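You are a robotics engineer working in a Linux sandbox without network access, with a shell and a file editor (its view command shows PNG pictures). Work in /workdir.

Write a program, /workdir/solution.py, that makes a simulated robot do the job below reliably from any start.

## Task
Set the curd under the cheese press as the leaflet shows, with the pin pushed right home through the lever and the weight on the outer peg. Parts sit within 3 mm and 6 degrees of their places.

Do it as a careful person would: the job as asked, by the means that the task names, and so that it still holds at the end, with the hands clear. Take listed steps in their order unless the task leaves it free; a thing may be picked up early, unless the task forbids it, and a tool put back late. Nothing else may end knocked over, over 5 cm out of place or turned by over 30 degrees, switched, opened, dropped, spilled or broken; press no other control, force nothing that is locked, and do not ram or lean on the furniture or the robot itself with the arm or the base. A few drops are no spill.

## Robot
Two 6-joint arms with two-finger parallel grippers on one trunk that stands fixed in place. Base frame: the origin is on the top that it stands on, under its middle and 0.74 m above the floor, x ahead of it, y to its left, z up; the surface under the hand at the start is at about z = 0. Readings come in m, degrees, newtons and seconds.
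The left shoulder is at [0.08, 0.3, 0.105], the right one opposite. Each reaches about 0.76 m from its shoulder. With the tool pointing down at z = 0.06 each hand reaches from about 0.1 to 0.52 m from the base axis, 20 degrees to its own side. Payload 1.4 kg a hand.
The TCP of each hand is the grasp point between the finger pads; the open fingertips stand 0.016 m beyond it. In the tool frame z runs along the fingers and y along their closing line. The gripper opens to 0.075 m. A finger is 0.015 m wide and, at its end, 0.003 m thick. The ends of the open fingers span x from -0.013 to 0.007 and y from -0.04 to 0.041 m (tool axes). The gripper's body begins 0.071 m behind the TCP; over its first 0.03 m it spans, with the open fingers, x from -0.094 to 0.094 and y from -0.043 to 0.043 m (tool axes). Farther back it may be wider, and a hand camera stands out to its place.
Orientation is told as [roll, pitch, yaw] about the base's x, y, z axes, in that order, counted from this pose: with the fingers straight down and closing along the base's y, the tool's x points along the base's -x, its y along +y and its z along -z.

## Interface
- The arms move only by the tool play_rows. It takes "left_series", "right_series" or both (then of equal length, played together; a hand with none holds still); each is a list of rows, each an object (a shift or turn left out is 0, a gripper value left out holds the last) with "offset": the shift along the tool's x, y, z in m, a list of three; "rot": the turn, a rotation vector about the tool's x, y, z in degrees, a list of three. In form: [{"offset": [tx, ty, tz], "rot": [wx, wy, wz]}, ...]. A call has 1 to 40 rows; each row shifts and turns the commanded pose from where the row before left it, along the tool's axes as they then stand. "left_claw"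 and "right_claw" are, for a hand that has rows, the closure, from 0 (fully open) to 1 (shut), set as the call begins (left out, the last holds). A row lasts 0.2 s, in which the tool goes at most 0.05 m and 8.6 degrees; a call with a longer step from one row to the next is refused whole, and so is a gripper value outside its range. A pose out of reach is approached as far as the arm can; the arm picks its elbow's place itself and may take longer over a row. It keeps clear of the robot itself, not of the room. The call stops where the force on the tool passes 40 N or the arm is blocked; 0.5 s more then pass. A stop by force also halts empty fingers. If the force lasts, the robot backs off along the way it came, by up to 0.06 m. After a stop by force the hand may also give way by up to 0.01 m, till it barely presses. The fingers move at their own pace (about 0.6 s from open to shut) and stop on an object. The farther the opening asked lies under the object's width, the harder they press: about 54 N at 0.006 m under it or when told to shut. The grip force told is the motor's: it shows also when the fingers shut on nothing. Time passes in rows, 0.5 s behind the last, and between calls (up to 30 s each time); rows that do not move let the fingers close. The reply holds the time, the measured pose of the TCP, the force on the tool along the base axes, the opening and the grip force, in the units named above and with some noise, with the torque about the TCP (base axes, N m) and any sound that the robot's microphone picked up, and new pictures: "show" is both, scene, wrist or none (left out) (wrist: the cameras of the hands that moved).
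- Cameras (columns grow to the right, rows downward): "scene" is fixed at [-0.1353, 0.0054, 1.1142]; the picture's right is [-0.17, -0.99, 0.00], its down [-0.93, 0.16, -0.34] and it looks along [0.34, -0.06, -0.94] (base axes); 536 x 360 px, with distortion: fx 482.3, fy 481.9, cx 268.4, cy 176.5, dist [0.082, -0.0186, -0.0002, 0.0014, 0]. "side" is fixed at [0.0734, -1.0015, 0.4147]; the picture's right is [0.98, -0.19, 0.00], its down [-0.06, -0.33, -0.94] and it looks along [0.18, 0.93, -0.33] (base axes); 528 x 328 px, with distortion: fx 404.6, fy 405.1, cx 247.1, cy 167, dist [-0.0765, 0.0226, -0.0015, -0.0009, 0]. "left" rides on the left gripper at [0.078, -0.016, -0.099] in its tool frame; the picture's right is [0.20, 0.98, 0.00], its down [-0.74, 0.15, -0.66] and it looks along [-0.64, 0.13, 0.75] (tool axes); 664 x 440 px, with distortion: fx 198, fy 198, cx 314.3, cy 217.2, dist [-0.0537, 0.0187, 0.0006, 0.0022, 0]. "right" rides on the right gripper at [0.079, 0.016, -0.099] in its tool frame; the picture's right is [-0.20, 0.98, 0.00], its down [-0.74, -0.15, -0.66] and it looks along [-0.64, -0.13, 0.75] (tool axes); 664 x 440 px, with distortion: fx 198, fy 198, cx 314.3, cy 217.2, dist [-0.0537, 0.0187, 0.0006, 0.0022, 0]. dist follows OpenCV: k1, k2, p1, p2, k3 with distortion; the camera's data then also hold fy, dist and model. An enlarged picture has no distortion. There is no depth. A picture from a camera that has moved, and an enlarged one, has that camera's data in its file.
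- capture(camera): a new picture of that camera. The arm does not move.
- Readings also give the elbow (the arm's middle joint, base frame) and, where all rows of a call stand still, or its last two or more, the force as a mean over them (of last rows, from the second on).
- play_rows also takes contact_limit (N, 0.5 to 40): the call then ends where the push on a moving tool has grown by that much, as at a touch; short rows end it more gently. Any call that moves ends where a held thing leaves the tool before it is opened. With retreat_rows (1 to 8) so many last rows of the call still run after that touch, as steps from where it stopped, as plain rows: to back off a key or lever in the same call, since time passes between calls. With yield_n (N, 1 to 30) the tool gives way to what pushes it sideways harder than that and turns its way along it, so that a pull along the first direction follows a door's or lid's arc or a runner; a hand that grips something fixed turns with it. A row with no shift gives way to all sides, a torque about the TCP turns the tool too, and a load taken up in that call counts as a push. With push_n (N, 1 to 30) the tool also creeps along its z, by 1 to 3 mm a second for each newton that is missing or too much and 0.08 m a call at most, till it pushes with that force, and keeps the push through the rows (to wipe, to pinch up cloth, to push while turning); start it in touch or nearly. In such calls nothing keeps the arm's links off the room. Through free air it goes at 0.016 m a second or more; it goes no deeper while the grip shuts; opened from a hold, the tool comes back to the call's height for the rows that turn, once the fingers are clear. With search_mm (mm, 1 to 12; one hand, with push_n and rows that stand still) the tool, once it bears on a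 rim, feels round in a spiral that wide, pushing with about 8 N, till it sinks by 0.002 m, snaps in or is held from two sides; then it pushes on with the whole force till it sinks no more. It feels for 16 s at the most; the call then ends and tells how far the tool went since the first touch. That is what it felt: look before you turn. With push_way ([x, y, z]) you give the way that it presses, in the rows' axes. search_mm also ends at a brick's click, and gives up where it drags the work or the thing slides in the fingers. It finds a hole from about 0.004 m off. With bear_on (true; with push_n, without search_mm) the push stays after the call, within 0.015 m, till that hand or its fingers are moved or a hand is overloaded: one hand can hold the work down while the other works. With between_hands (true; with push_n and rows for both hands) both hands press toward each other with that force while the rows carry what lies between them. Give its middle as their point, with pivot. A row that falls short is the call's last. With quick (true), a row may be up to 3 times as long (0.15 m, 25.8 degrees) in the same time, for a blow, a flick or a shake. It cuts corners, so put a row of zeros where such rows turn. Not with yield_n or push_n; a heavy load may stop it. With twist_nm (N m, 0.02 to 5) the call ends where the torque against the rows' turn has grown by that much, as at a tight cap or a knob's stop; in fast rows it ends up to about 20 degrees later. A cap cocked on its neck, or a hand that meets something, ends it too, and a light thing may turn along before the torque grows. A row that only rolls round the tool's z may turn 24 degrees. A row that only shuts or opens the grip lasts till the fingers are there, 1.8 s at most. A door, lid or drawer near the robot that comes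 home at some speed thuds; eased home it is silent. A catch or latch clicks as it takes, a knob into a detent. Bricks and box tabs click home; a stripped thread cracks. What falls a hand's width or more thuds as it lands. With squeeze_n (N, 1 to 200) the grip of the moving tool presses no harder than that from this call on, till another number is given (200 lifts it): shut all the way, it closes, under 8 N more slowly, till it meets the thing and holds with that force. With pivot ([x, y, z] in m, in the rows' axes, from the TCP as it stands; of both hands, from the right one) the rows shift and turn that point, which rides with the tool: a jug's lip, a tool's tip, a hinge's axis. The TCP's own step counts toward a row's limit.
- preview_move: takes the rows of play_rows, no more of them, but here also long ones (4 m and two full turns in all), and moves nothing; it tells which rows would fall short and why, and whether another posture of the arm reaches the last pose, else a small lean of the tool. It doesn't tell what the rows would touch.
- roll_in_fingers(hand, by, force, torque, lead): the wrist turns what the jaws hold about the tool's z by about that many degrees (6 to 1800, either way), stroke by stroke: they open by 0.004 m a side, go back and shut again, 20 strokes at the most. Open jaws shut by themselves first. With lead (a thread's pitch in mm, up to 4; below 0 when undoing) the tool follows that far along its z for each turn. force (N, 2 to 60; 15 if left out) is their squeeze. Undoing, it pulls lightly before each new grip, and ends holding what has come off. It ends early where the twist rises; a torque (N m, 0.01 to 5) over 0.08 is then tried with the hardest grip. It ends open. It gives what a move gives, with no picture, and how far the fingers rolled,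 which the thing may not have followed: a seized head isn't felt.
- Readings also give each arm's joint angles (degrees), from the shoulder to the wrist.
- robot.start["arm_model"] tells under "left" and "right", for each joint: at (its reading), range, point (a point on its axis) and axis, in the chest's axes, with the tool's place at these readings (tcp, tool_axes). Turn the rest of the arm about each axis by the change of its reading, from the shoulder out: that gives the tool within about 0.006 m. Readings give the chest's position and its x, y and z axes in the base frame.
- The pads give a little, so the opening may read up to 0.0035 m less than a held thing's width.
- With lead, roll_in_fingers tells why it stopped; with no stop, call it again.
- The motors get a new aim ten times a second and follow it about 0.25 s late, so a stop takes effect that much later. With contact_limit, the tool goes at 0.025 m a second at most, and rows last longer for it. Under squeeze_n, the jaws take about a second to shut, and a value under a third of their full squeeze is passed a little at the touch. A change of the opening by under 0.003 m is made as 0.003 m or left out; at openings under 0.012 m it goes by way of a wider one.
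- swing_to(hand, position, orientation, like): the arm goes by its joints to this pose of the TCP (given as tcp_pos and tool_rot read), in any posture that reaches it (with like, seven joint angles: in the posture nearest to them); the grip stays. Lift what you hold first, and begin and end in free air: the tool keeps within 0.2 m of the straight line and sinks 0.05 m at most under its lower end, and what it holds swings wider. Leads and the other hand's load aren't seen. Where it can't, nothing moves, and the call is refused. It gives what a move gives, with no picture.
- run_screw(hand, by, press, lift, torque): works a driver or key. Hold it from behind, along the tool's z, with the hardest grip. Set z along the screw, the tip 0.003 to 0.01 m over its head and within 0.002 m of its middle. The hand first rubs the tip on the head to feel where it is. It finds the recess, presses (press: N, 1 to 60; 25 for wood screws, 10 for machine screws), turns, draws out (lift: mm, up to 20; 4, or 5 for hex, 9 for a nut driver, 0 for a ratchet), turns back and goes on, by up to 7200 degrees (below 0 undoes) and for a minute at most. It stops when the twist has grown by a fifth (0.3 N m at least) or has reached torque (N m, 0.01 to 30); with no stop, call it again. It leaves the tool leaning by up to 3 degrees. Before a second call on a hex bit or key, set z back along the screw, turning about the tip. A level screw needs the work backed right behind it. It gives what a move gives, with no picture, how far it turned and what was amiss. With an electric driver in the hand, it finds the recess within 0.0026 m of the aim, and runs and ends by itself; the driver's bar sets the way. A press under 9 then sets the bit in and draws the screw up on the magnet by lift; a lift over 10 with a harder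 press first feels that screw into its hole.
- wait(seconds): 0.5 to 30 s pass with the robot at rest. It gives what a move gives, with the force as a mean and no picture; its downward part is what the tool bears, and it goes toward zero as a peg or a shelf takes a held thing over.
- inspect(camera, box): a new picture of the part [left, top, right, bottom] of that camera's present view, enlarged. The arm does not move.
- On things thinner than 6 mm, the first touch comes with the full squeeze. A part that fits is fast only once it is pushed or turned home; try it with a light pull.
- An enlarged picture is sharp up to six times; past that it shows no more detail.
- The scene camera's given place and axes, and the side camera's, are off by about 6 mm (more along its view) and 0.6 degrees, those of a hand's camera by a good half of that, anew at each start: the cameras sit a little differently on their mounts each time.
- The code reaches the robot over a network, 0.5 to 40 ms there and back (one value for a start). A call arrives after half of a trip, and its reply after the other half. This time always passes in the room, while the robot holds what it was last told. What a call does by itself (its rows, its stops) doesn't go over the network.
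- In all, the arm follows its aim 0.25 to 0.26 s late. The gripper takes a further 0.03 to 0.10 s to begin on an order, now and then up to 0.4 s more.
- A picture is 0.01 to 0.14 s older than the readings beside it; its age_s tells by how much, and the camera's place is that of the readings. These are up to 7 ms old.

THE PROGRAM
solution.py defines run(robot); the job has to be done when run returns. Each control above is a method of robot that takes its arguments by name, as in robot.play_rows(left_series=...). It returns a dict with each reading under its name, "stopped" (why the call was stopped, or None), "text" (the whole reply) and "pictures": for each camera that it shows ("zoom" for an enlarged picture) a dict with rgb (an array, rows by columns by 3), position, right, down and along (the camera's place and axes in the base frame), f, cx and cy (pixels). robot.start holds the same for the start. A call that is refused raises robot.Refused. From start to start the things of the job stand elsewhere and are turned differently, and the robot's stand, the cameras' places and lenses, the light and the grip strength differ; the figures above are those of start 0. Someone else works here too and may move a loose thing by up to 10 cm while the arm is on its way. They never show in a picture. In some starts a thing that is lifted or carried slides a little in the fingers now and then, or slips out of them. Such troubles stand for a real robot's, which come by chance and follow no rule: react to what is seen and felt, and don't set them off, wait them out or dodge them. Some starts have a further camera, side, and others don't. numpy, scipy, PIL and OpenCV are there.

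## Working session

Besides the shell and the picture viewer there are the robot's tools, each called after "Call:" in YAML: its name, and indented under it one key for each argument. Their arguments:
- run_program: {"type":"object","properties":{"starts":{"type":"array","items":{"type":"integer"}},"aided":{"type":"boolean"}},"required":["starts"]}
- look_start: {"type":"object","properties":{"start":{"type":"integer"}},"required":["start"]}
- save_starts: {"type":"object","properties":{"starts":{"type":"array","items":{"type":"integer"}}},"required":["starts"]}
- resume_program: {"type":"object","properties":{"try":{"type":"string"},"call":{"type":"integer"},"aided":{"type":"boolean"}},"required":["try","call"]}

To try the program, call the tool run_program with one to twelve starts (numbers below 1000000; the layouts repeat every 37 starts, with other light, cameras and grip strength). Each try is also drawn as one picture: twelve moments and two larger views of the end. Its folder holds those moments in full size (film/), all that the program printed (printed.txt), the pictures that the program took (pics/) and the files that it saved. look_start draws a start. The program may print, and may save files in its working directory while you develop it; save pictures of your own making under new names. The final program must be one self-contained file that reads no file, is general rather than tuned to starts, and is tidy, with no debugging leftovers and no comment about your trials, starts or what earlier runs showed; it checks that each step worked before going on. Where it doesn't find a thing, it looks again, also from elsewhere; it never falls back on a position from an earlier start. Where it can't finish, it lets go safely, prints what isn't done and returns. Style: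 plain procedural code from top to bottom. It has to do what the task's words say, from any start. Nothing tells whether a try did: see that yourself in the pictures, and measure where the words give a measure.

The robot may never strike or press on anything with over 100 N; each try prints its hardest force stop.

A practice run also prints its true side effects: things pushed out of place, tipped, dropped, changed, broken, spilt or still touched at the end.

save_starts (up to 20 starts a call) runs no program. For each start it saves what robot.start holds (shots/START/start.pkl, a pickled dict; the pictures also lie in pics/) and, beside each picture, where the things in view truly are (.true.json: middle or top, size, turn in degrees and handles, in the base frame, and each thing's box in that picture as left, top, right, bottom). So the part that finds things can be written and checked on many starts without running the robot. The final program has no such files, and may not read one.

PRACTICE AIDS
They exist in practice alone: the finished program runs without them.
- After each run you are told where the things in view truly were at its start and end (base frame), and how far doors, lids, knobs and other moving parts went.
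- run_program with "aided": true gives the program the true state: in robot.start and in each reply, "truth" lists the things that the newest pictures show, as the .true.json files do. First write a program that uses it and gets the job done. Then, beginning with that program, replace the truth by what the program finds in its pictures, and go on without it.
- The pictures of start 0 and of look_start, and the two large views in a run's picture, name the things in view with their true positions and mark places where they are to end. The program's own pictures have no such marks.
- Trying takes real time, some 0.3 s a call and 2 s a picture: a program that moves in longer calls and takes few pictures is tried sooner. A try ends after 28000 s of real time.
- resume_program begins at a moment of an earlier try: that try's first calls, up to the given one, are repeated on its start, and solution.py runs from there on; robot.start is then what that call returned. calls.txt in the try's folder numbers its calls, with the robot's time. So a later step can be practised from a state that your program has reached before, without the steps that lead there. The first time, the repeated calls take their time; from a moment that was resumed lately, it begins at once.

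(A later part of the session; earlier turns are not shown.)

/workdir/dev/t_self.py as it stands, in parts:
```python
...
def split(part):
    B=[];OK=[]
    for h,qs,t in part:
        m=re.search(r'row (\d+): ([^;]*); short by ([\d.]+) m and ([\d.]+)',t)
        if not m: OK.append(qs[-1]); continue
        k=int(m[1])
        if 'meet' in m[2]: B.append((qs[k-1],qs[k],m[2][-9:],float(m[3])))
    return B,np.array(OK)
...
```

Call:
run_program:
  starts: [333,334,335,336,337,338,362,365,366,367,368,369]

```text
start 333: the program ran to its end; ended at 611 s after 455 calls; force stops 0; side effects: none; picture: runs/082_start333/film.png
truly, at the start (base frame, m): whey dish middle [0.366, 0.279, 0.011], turned 107.0 degrees; cheese mould middle [0.405, -0.037, 0.035], turned 160.0 degrees; cheese curd middle [0.247, 0.169, 0.031], turned 98.0 degrees; wooden follower middle [0.09, -0.454, 0.018], turned 125.0 degrees; push rod middle [0.137, -0.185, 0.022], turned -126.0 degrees; press lever middle [0.446, -0.326, 0.035], turned -69.0 degrees; pivot pin middle [0.318, -0.195, 0.01], turned -40.0 degrees; iron weight middle [0.284, -0.349, 0.023], turned -163.0 degrees; lever rest middle [0.447, -0.328, 0.007], turned -69.0 degrees; pin rest middle [0.3, -0.275, 0.014], turned -90.0 degrees; rod rest middle [0.205, -0.365, 0.01], turned -90.0 degrees; curd slate middle [0.208, 0.183, 0.004], turned -63.0 degrees; ripening cheese middle [0.6, -0.415, 0.034], turned -90.0 degrees; leaflet middle [0.589, 0.1, 0.133], turned -85.0 degrees; ripening cheese middle [0.6, -0.49, 0.034], turned -90.0 degrees; ripening slats middle [0.6, -0.49, 0.007], turned -90.0 degrees
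truly, at the end (base frame, m): whey dish middle [0.25, -0.035, 0.031], turned 63.0 degrees; cheese mould middle [0.251, -0.034, 0.059], turned -155.0 degrees; cheese curd middle [0.25, -0.036, 0.048], turned 142.0 degrees; wooden follower middle [0.25, -0.034, 0.09], turned -26.0 degrees; push rod middle [0.249, -0.034, 0.116], turned 174.0 degrees; press lever middle [0.25, -0.053, 0.158], turned -90.0 degrees; pivot pin middle [0.242, 0.055, 0.15], turned -90.0 degrees; iron weight middle [0.249, -0.156, 0.182], turned -89.0 degrees
Trouble: stopped in row 9 (right hand): the held thing left the tool; the commanded pose is now the measured one
The curd is under the press.

start 334: the program ran to its end; ended at 532 s after 409 calls; force stops 0; side effects: none; picture: runs/082_start334/film.png
truly, at the start (base frame, m): whey dish middle [0.131, 0.133, 0.011], turned 6.0 degrees; cheese mould middle [0.154, -0.115, 0.035], turned -61.0 degrees; cheese curd middle [0.209, 0.368, 0.029], turned -110.0 degrees; wooden follower middle [0.158, -0.308, 0.018], turned 152.0 degrees; push rod middle [0.172, -0.003, 0.022], turned 17.0 degrees; press lever middle [0.461, -0.301, 0.035], turned -83.0 degrees; pivot pin middle [0.327, -0.314, 0.01], turned -24.0 degrees; iron weight middle [0.359, -0.448, 0.023], turned 143.0 degrees; lever rest middle [0.461, -0.304, 0.007], turned -83.0 degrees; pin rest middle [0.35, -0.225, 0.014], turned -90.0 degrees; rod rest middle [0.255, -0.315, 0.01], turned -90.0 degrees; curd slate middle [0.262, 0.363, 0.004], turned -90.0 degrees; ripening cheese middle [0.65, -0.365, 0.034], turned -90.0 degrees; ripening cheese middle [0.65, -0.44, 0.034], turned -90.0 degrees; ripening slats middle [0.65, -0.44, 0.007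], turned -90.0 degrees; leaflet middle [0.612, 0.062, 0.133], turned -87.0 degrees
truly, at the end (base frame, m): whey dish middle [0.301, 0.016, 0.031], turned -1.0 degrees; cheese mould middle [0.3, 0.015, 0.059], turned 104.0 degrees; cheese curd middle [0.301, 0.014, 0.048], turned 94.0 degrees; wooden follower middle [0.3, 0.015, 0.09], turned 167.0 degrees; push rod middle [0.299, 0.015, 0.116], turned 2.0 degrees; press lever middle [0.3, -0.003, 0.158], turned -90.0 degrees; pivot pin middle [0.292, 0.105, 0.15], turned -89.0 degrees; iron weight middle [0.301, -0.106, 0.182], turned -147.0 degrees
The curd is under the press.

start 335: the program ran to its end; ended at 711 s after 495 calls; force stops 0; side effects: none; picture: runs/082_start335/film.png
truly, at the start (base frame, m): whey dish middle [0.396, 0.253, 0.011], turned 70.0 degrees; cheese mould middle [0.346, 0.131, 0.035], turned 158.0 degrees; cheese curd middle [0.092, 0.104, 0.024], turned -61.0 degrees; wooden follower middle [0.152, -0.141, 0.018], turned 131.0 degrees; push rod middle [0.155, -0.489, 0.022], turned -29.0 degrees; press lever middle [0.556, -0.384, 0.026], turned 1.0 degrees; pivot pin middle [0.299, -0.32, 0.01], turned 1.0 degrees; iron weight middle [0.337, -0.528, 0.023], turned -130.0 degrees; pin rest middle [0.35, -0.325, 0.014], turned -90.0 degrees; curd slate middle [0.275, 0.245, 0.004], turned -90.0 degrees; lever rest middle [0.479, -0.417, 0.007], turned -84.0 degrees; rod rest middle [0.255, -0.415, 0.01], turned -90.0 degrees; leaflet middle [0.575, -0.065, 0.133], turned -101.0 degrees; ripening cheese middle [0.65, -0.465, 0.034], turned -90.0 degrees; ripening cheese middle [0.65, -0.54, 0.034], turned -90.0 degrees; ripening slats middle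 [0.65, -0.54, 0.007], turned -90.0 degrees
truly, at the end (base frame, m): whey dish middle [0.3, -0.084, 0.031], turned 85.0 degrees; cheese mould middle [0.3, -0.085, 0.059], turned -82.0 degrees; cheese curd middle [0.301, -0.084, 0.048], turned -124.0 degrees; wooden follower middle [0.299, -0.085, 0.09], turned 100.0 degrees; push rod middle [0.299, -0.085, 0.116], turned 61.0 degrees; press lever middle [0.3, -0.103, 0.158], turned -90.0 degrees; pivot pin middle [0.293, 0.005, 0.15], turned -90.0 degrees; iron weight middle [0.299, -0.206, 0.182], turned -45.0 degrees
The curd is under the press.

start 336: the program ran to its end; ended at 509 s after 403 calls; force stops 0; side effects: none; picture: runs/082_start336/film.png
truly, at the start (base frame, m): whey dish middle [0.412, 0.277, 0.011], turned -5.0 degrees; cheese mould middle [0.465, 0.023, 0.035], turned -73.0 degrees; cheese curd middle [0.132, 0.15, 0.024], turned -3.0 degrees; wooden follower middle [0.168, 0.011, 0.018], turned 17.0 degrees; push rod middle [0.133, -0.08, 0.022], turned 125.0 degrees; press lever middle [0.473, -0.23, 0.033], turned 96.0 degrees; pivot pin middle [0.427, -0.357, 0.015], turned -121.0 degrees; iron weight middle [0.17, -0.244, 0.023], turned -17.0 degrees; lever rest middle [0.454, -0.287, 0.007], turned -84.0 degrees; pin rest middle [0.35, -0.175, 0.014], turned -90.0 degrees; rod rest middle [0.255, -0.265, 0.01], turned -90.0 degrees; curd slate middle [0.275, 0.395, 0.004], turned -90.0 degrees; ripening cheese middle [0.65, -0.315, 0.034], turned -90.0 degrees; leaflet middle [0.64, 0.135, 0.133], turned -86.0 degrees; ripening cheese middle [0.65, -0.39, 0.034], turned -90.0 degrees; ripening slats middle [0.65, -0.39, 0.007], turned -90.0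 degrees
truly, at the end (base frame, m): whey dish middle [0.3, 0.064, 0.031], turned -54.0 degrees; cheese mould middle [0.3, 0.065, 0.059], turned -73.0 degrees; cheese curd middle [0.301, 0.065, 0.048], turned 26.0 degrees; wooden follower middle [0.3, 0.066, 0.09], turned 110.0 degrees; push rod middle [0.3, 0.066, 0.116], turned 155.0 degrees; press lever middle [0.3, 0.047, 0.158], turned -90.0 degrees; pivot pin middle [0.292, 0.155, 0.15], turned -89.0 degrees; iron weight middle [0.301, -0.057, 0.182], turned 58.0 degrees
The curd is under the press.

start 337: the program ran to its end; ended at 660 s after 473 calls; force stops 0; side effects: none; picture: runs/082_start337/film.png
truly, at the start (base frame, m): whey dish middle [0.434, -0.104, 0.011], turned -94.0 degrees; cheese mould middle [0.384, 0.162, 0.035], turned -169.0 degrees; cheese curd middle [0.303, 0.336, 0.024], turned 34.0 degrees; wooden follower middle [0.333, -0.422, 0.018], turned -57.0 degrees; push rod middle [0.568, -0.278, 0.022], turned 160.0 degrees; press lever middle [0.45, -0.419, 0.035], turned -97.0 degrees; pivot pin middle [0.365, -0.261, 0.01], turned 57.0 degrees; iron weight middle [0.208, -0.301, 0.023], turned 106.0 degrees; pin rest middle [0.35, -0.325, 0.014], turned -90.0 degrees; lever rest middle [0.45, -0.421, 0.007], turned -97.0 degrees; curd slate middle [0.275, 0.245, 0.004], turned -90.0 degrees; rod rest middle [0.255, -0.415, 0.01], turned -90.0 degrees; ripening cheese middle [0.65, -0.465, 0.034], turned -90.0 degrees; ripening cheese middle [0.65, -0.54, 0.034], turned -90.0 degrees; leaflet middle [0.647, 0.026, 0.133], turned -89.0 degrees; ripening slats middle [0.65, -0.54, 0.007], turned -90.0 degrees
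truly, at the end (base frame, m): whey dish middle [0.3, -0.085, 0.031], turned -36.0 degrees; cheese mould middle [0.3, -0.084, 0.059], turned 148.0 degrees; cheese curd middle [0.298, -0.084, 0.048], turned 61.0 degrees; wooden follower middle [0.299, -0.084, 0.09], turned 23.0 degrees; push rod middle [0.299, -0.083, 0.116], turned 8.0 degrees; press lever middle [0.3, -0.103, 0.158], turned -90.0 degrees; pivot pin middle [0.292, 0.005, 0.15], turned -90.0 degrees; iron weight middle [0.301, -0.205, 0.182], turned 43.0 degrees
Trouble: stopped in row 1 (right hand): the held thing left the tool; the commanded pose is now the measured one
The curd is under the press.

start 338: the program ran to its end; ended at 567 s after 399 calls; force stops 0; side effects: none; picture: runs/082_start338/film.png
truly, at the start (base frame, m): whey dish middle [0.402, 0.128, 0.011], turned 104.0 degrees; cheese mould middle [0.186, 0.069, 0.035], turned -93.0 degrees; cheese curd middle [0.133, 0.153, 0.024], turned -67.0 degrees; wooden follower middle [0.135, -0.182, 0.018], turned -136.0 degrees; push rod middle [0.229, -0.497, 0.022], turned 118.0 degrees; press lever middle [0.448, -0.444, 0.035], turned -89.0 degrees; pivot pin middle [0.382, -0.164, 0.008], turned -14.0 degrees; iron weight middle [0.331, -0.412, 0.023], turned -163.0 degrees; pin rest middle [0.35, -0.325, 0.014], turned -90.0 degrees; curd slate middle [0.275, 0.245, 0.004], turned -90.0 degrees; lever rest middle [0.448, -0.446, 0.007], turned -89.0 degrees; rod rest middle [0.255, -0.415, 0.01], turned -90.0 degrees; leaflet middle [0.623, -0.107, 0.133], turned -81.0 degrees; ripening cheese middle [0.65, -0.465, 0.034], turned -90.0 degrees; ripening cheese middle [0.65, -0.54, 0.034], turned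 -90.0 degrees; ripening slats middle [0.65, -0.54, 0.007], turned -90.0 degrees
truly, at the end (base frame, m): whey dish middle [0.3, -0.085, 0.031], turned -16.0 degrees; cheese mould middle [0.299, -0.086, 0.059], turned -93.0 degrees; cheese curd middle [0.3, -0.084, 0.048], turned -112.0 degrees; wooden follower middle [0.299, -0.085, 0.09], turned 6.0 degrees; push rod middle [0.3, -0.085, 0.116], turned -152.0 degrees; press lever middle [0.301, -0.103, 0.158], turned -90.0 degrees; pivot pin middle [0.292, 0.005, 0.15], turned 90.0 degrees; iron weight middle [0.3, -0.206, 0.182], turned -113.0 degrees
Trouble: stopped in row 6 (left hand): the held thing left the tool; the commanded pose is now the measured one
Trouble: stopped in row 40 (right hand): the held thing left the tool; the commanded pose is now the measured one
The curd is under the press.

start 362: the program ran to its end; ended at 993 s after 633 calls; force stops 0; side effects: none; picture: runs/082_start362/film.png
truly, at the start (base frame, m): whey dish middle [0.376, 0.011, 0.011], turned -79.0 degrees; cheese mould middle [0.138, 0.129, 0.035], turned 136.0 degrees; cheese curd middle [0.38, 0.188, 0.024], turned -33.0 degrees; wooden follower middle [0.173, -0.333, 0.018], turned -25.0 degrees; push rod middle [0.145, -0.542, 0.022], turned 128.0 degrees; press lever middle [0.555, -0.353, 0.015], turned -17.0 degrees; pivot pin middle [0.31, -0.417, 0.01], turned 170.0 degrees; iron weight middle [0.33, -0.563, 0.023], turned -95.0 degrees; lever rest middle [0.442, -0.366, 0.007], turned -94.0 degrees; pin rest middle [0.34, -0.439, 0.014], turned -110.0 degrees; curd slate middle [0.275, 0.145, 0.004], turned -90.0 degrees; rod rest middle [0.255, -0.515, 0.01], turned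 -90.0 degrees; leaflet middle [0.634, -0.035, 0.133], turned -93.0 degrees; ripening cheese middle [0.65, -0.565, 0.034], turned -90.0 degrees; ripening cheese middle [0.65, -0.64, 0.034], turned -90.0 degrees; ripening slats middle [0.65, -0.64, 0.007], turned -90.0 degrees
truly, at the end (base frame, m): whey dish middle [0.3, -0.185, 0.031], turned -141.0 degrees; cheese mould middle [0.3, -0.184, 0.059], turned 140.0 degrees; cheese curd middle [0.299, -0.184, 0.048], turned -63.0 degrees; wooden follower middle [0.299, -0.185, 0.09], turned -162.0 degrees; push rod middle [0.299, -0.185, 0.116], turned -127.0 degrees; press lever middle [0.3, -0.203, 0.158], turned -90.0 degrees; pivot pin middle [0.293, -0.095, 0.15], turned -90.0 degrees; iron weight middle [0.3, -0.306, 0.182], turned -50.0 degrees
Trouble: stopped in row 9 (right hand): the held thing left the tool; the commanded pose is now the measured one
Trouble: stopped in row 7 (right hand): the held thing left the tool; the commanded pose is now the measured one
The curd is under the press.

start 365: the program ran to its end; ended at 856 s after 543 calls; force stops 0; side effects: none; picture: runs/082_start365/film.png
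truly, at the start (base frame, m): whey dish middle [0.357, 0.256, 0.011], turned 20.0 degrees; cheese mould middle [0.436, 0.043, 0.035], turned -1.0 degrees; cheese curd middle [0.238, 0.381, 0.03], turned -169.0 degrees; wooden follower middle [0.399, -0.155, 0.018], turned 39.0 degrees; push rod middle [0.078, -0.115, 0.022], turned -115.0 degrees; press lever middle [0.601, -0.239, 0.026], turned 36.0 degrees; pivot pin middle [0.286, -0.23, 0.024], turned -128.0 degrees; iron weight middle [0.318, -0.381, 0.023], turned -5.0 degrees; pin rest middle [0.284, -0.229, 0.014], turned -128.0 degrees; rod rest middle [0.255, -0.315, 0.01], turned -90.0 degrees; lever rest middle [0.538, -0.249, 0.007], turned -102.0 degrees; curd slate middle [0.197, 0.355, 0.004], turned -88.0 degrees; ripening cheese middle [0.65, -0.365, 0.034], turned -90.0 degrees; leaflet middle [0.621, 0.105, 0.133], turned -92.0 degrees; ripening cheese middle [0.65, -0.44, 0.034], turned -90.0 degrees; ripening slats middle [0.65, -0.44, 0.007], turned -90.0 degrees
truly, at the end (base frame, m): whey dish middle [0.301, 0.015, 0.031], turned -42.0 degrees; cheese mould middle [0.301, 0.016, 0.059], turned -15.0 degrees; cheese curd middle [0.302, 0.015, 0.048], turned 122.0 degrees; wooden follower middle [0.301, 0.015, 0.09], turned 93.0 degrees; push rod middle [0.301, 0.015, 0.116], turned -80.0 degrees; press lever middle [0.3, -0.003, 0.158], turned -90.0 degrees; pivot pin middle [0.292, 0.105, 0.15], turned -90.0 degrees; iron weight middle [0.3, -0.106, 0.182], turned 44.0 degrees
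Trouble: stopped in row 8 (right hand): the held thing left the tool; the commanded pose is now the measured one
Trouble: the rod is not where it was
The curd is under the press.

start 366: the program ran to its end; ended at 567 s after 428 calls; force stops 0; side effects: none; picture: runs/082_start366/film.png
truly, at the start (base frame, m): whey dish middle [0.357, 0.547, 0.011], turned 106.0 degrees; cheese mould middle [0.081, 0.501, 0.035], turned 27.0 degrees; cheese curd middle [0.254, 0.678, 0.031], turned 149.0 degrees; wooden follower middle [0.446, 0.286, 0.018], turned -80.0 degrees; push rod middle [0.122, 0.023, 0.022], turned 72.0 degrees; press lever middle [0.456, 0.012, 0.033], turned -78.0 degrees; pivot pin middle [0.298, 0.092, 0.01], turned 3.0 degrees; iron weight middle [0.242, -0.088, 0.023], turned -17.0 degrees; leaflet middle [0.618, 0.416, 0.133], turned -82.0 degrees; pin rest middle [0.35, 0.075, 0.014], turned -90.0 degrees; lever rest middle [0.432, 0.059, 0.007], turned -90.0 degrees; ripening cheese middle [0.65, -0.215, 0.034], turned -90.0 degrees; ripening cheese middle [0.65, -0.14, 0.034], turned -90.0 degrees; ripening slats middle [0.65, -0.14, 0.007], turned -90.0 degrees; rod rest middle [0.255, -0.015, 0.01], turned -90.0 degrees; ripening cheese middle [0.65, -0.065, 0.034], turned -90.0 degrees
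truly, at the end (base frame, m): whey dish middle [0.299, 0.316, 0.031], turned 102.0 degrees; cheese mould middle [0.3, 0.316, 0.059], turned 88.0 degrees; cheese curd middle [0.299, 0.315, 0.048], turned 119.0 degrees; wooden follower middle [0.3, 0.316, 0.09], turned -65.0 degrees; push rod middle [0.299, 0.316, 0.116], turned 162.0 degrees; press lever middle [0.301, 0.297, 0.158], turned -90.0 degrees; pivot pin middle [0.293, 0.405, 0.15], turned -89.0 degrees; iron weight middle [0.3, 0.194, 0.182], turned 29.0 degrees
The curd is under the press.

start 367: the program ran to its end; ended at 594 s after 441 calls; force stops 0; side effects: none; picture: runs/082_start367/film.png
truly, at the start (base frame, m): whey dish middle [0.449, 0.321, 0.011], turned 89.0 degrees; cheese mould middle [0.07, 0.136, 0.035], turned -78.0 degrees; cheese curd middle [0.392, 0.222, 0.024], turned -11.0 degrees; wooden follower middle [0.45, 0.104, 0.018], turned -11.0 degrees; push rod middle [0.174, -0.123, 0.022], turned -122.0 degrees; press lever middle [0.501, -0.307, 0.021], turned -94.0 degrees; pivot pin middle [0.321, -0.286, 0.01], turned -110.0 degrees; iron weight middle [0.243, -0.424, 0.023], turned 40.0 degrees; lever rest middle [0.445, -0.3, 0.007], turned -90.0 degrees; curd slate middle [0.275, 0.345, 0.004], turned -90.0 degrees; pin rest middle [0.36, -0.177, 0.014], turned -84.0 degrees; rod rest middle [0.255, -0.315, 0.01], turned -90.0 degrees; ripening cheese middle [0.65, -0.365, 0.034], turned -90.0 degrees; ripening cheese middle [0.65, -0.44, 0.034], turned -90.0 degrees; leaflet middle [0.632, 0.079, 0.133], turned -89.0 degrees; ripening slats middle [0.65, -0.44, 0.007], turned -90.0 degrees
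truly, at the end (base frame, m): whey dish middle [0.3, 0.015, 0.031], turned 41.0 degrees; cheese mould middle [0.301, 0.015, 0.059], turned -110.0 degrees; cheese curd middle [0.299, 0.015, 0.048], turned 8.0 degrees; wooden follower middle [0.301, 0.016, 0.09], turned 54.0 degrees; push rod middle [0.3, 0.016, 0.116], turned -92.0 degrees; press lever middle [0.3, -0.003, 0.158], turned -90.0 degrees; pivot pin middle [0.293, 0.105, 0.15], turned -90.0 degrees; iron weight middle [0.301, -0.106, 0.182], turned 130.0 degrees
The curd is under the press.

start 368: the program ran to its end; ended at 692 s after 470 calls; force stops 0; side effects: none; picture: runs/082_start368/film.png
truly, at the start (base frame, m): whey dish middle [0.373, 0.035, 0.011], turned 114.0 degrees; cheese mould middle [0.145, -0.18, 0.035], turned 152.0 degrees; cheese curd middle [0.176, 0.051, 0.031], turned 41.0 degrees; wooden follower middle [0.421, -0.288, 0.018], turned -168.0 degrees; push rod middle [0.128, -0.44, 0.022], turned -10.0 degrees; press lever middle [0.477, -0.503, 0.035], turned 66.0 degrees; pivot pin middle [0.245, -0.424, 0.01], turned -62.0 degrees; iron weight middle [0.32, -0.589, 0.023], turned 11.0 degrees; rod rest middle [0.255, -0.515, 0.01], turned -90.0 degrees; pin rest middle [0.321, -0.438, 0.014], turned -101.0 degrees; curd slate middle [0.188, 0.082, 0.004], turned -54.0 degrees; lever rest middle [0.46, -0.501, 0.007], turned -108.0 degrees; leaflet middle [0.599, -0.063, 0.133], turned -84.0 degrees
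truly, at the end (base frame, m): whey dish middle [0.3, -0.184, 0.031], turned 55.0 degrees; cheese mould middle [0.3, -0.184, 0.059], turned 107.0 degrees; cheese curd middle [0.301, -0.184, 0.048], turned 11.0 degrees; wooden follower middle [0.3, -0.184, 0.09], turned -137.0 degrees; push rod middle [0.299, -0.185, 0.116], turned 20.0 degrees; press lever middle [0.3, -0.203, 0.158], turned -90.0 degrees; pivot pin middle [0.292, -0.095, 0.15], turned -89.0 degrees; iron weight middle [0.3, -0.306, 0.182], turned 55.0 degrees
The curd is under the press.

start 369: the program ran to its end; ended at 685 s after 479 calls; force stops 0; side effects: none; picture: runs/082_start369/film.png
truly, at the start (base frame, m): whey dish middle [0.307, 0.187, 0.011], turned 76.0 degrees; cheese mould middle [0.194, -0.15, 0.035], turned -59.0 degrees; cheese curd middle [0.149, 0.044, 0.031], turned -54.0 degrees; wooden follower middle [0.095, -0.496, 0.018], turned 118.0 degrees; push rod middle [0.178, -0.472, 0.022], turned 132.0 degrees; press lever middle [0.475, -0.47, 0.035], turned -112.0 degrees; pivot pin middle [0.275, -0.343, 0.023], turned 4.0 degrees; iron weight middle [0.356, -0.593, 0.023], turned -52.0 degrees; pin rest middle [0.35, -0.425, 0.014], turned -90.0 degrees; lever rest middle [0.495, -0.454, 0.007], turned -109.0 degrees; rod rest middle [0.255, -0.515, 0.01], turned -90.0 degrees; leaflet middle [0.621, -0.042, 0.133], turned -99.0 degrees; curd slate middle [0.181, 0.025, 0.004], turned -106.0 degrees; ripening cheese middle [0.65, -0.565, 0.034], turned -90.0 degrees; ripening cheese middle [0.65, -0.64, 0.034], turned -90.0 degrees; ripening slats middle [0.65, -0.64, 0.007], turned -90.0 degrees
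truly, at the end (base frame, m): whey dish middle [0.298, -0.185, 0.031], turned 45.0 degrees; cheese mould middle [0.299, -0.184, 0.059], turned 46.0 degrees; cheese curd middle [0.298, -0.185, 0.048], turned -84.0 degrees; wooden follower middle [0.299, -0.185, 0.09], turned -122.0 degrees; push rod middle [0.3, -0.185, 0.116], turned 19.0 degrees; press lever middle [0.301, -0.203, 0.158], turned -90.0 degrees; pivot pin middle [0.292, -0.095, 0.15], turned -90.0 degrees; iron weight middle [0.301, -0.306, 0.182], turned -8.0 degrees
The curd is under the press.
```

```bash
cd /workdir; cmp solution.py runs/082_start369/solution.py && echo same; cp solution.py dev/solution082.py; python - <<'E'
import cv2,glob,os,numpy as np
def sheet(run,lo,out,cols=12,w=160):
    fs=[f for f in sorted(glob.glob(f'runs/{run}/pics/*_zoom.png')) if lo<=int(os.path.basename(f)[:3])]
    ims=[]
    for f in fs:
        im=cv2.resize(cv2.imread(f),(w,w*2//3),interpolation=cv2.INTER_AREA)
        cv2.putText(im,os.path.basename(f)[:3],(2,12),0,0.4,(0,255,255),1); ims.append(im)
    while len(ims)%cols: ims.append(np.zeros_like(ims[0]))
    cv2.imwrite(out,np.vstack([np.hstack(ims[i:i+cols]) for i in range(0,len(ims),cols)]))
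for s in (333,337,338,362,365): sheet(f'082_start{s}',72,f'/tmp/s{s}.png')
R={333:(250,-35,[250,-35,251,-34,250,-36,250,-34,249,-34,250,-53,242,55,249,-156]),
334:(300,15,[301,16,300,15,301,14,300,15,299,15,300,-3,292,105,301,-106]),
335:(300,-85,[300,-84,300,-85,301,-84,299,-85,299,-85,300,-103,293,5,299,-206]),
336:(300,65,[300,64,300,65,301,65,300,66,300,66,300,47,292,155,301,-57]),
337:(300,-85,[300,-85,300,-84,298,-84,299,-84,299,-83,300,-103,292,5,301,-205]),
338:(300,-85,[300,-85,299,-86,300,-84,299,-85,300,-85,301,-103,292,5,300,-206]),
362:(300,-185,[300,-185,300,-184,299,-184,299,-185,299,-185,300,-203,293,-95,300,-306]),
365:(300,15,[301,15,301,16,302,15,301,15,301,15,300,-3,292,105,300,-106]),
366:(300,315,[299,316,300,316,299,315,300,316,299,316,301,297,293,405,300,194]),
367:(300,15,[300,15,301,15,299,15,301,16,300,16,300,-3,293,105,301,-106]),
368:(300,-185,[300,-184,300,-184,301,-184,300,-184,299,-185,300,-203,292,-95,300,-306]),
369:(300,-185,[298,-185,299,-184,298,-185,299,-185,300,-185,301,-203,292,-95,301,-306])}
off=np.array([[0,0]]*5+[[0,-18],[-7.5,90],[0,-121]])
E={s:np.linalg.norm(np.reshape(v,(8,2))-off-(x,y),axis=1) for s,(x,y,v) in R.items()}
for k,n in enumerate('dish mould curd follower rod lever pin weight'.split()):
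    s=max(E,key=lambda s:E[s][k]); print(n,'worst %.1f mm (start %d)'%(E[s][k],s))
E
```

```text
same
dish worst 2.0 mm (start 369)
mould worst 1.4 mm (start 333)
curd worst 2.2 mm (start 337)
follower worst 1.4 mm (start 337)
rod worst 2.2 mm (start 337)
lever worst 1.0 mm (start 338)
pin worst 0.5 mm (start 333)
weight worst 1.4 mm (start 336)
```

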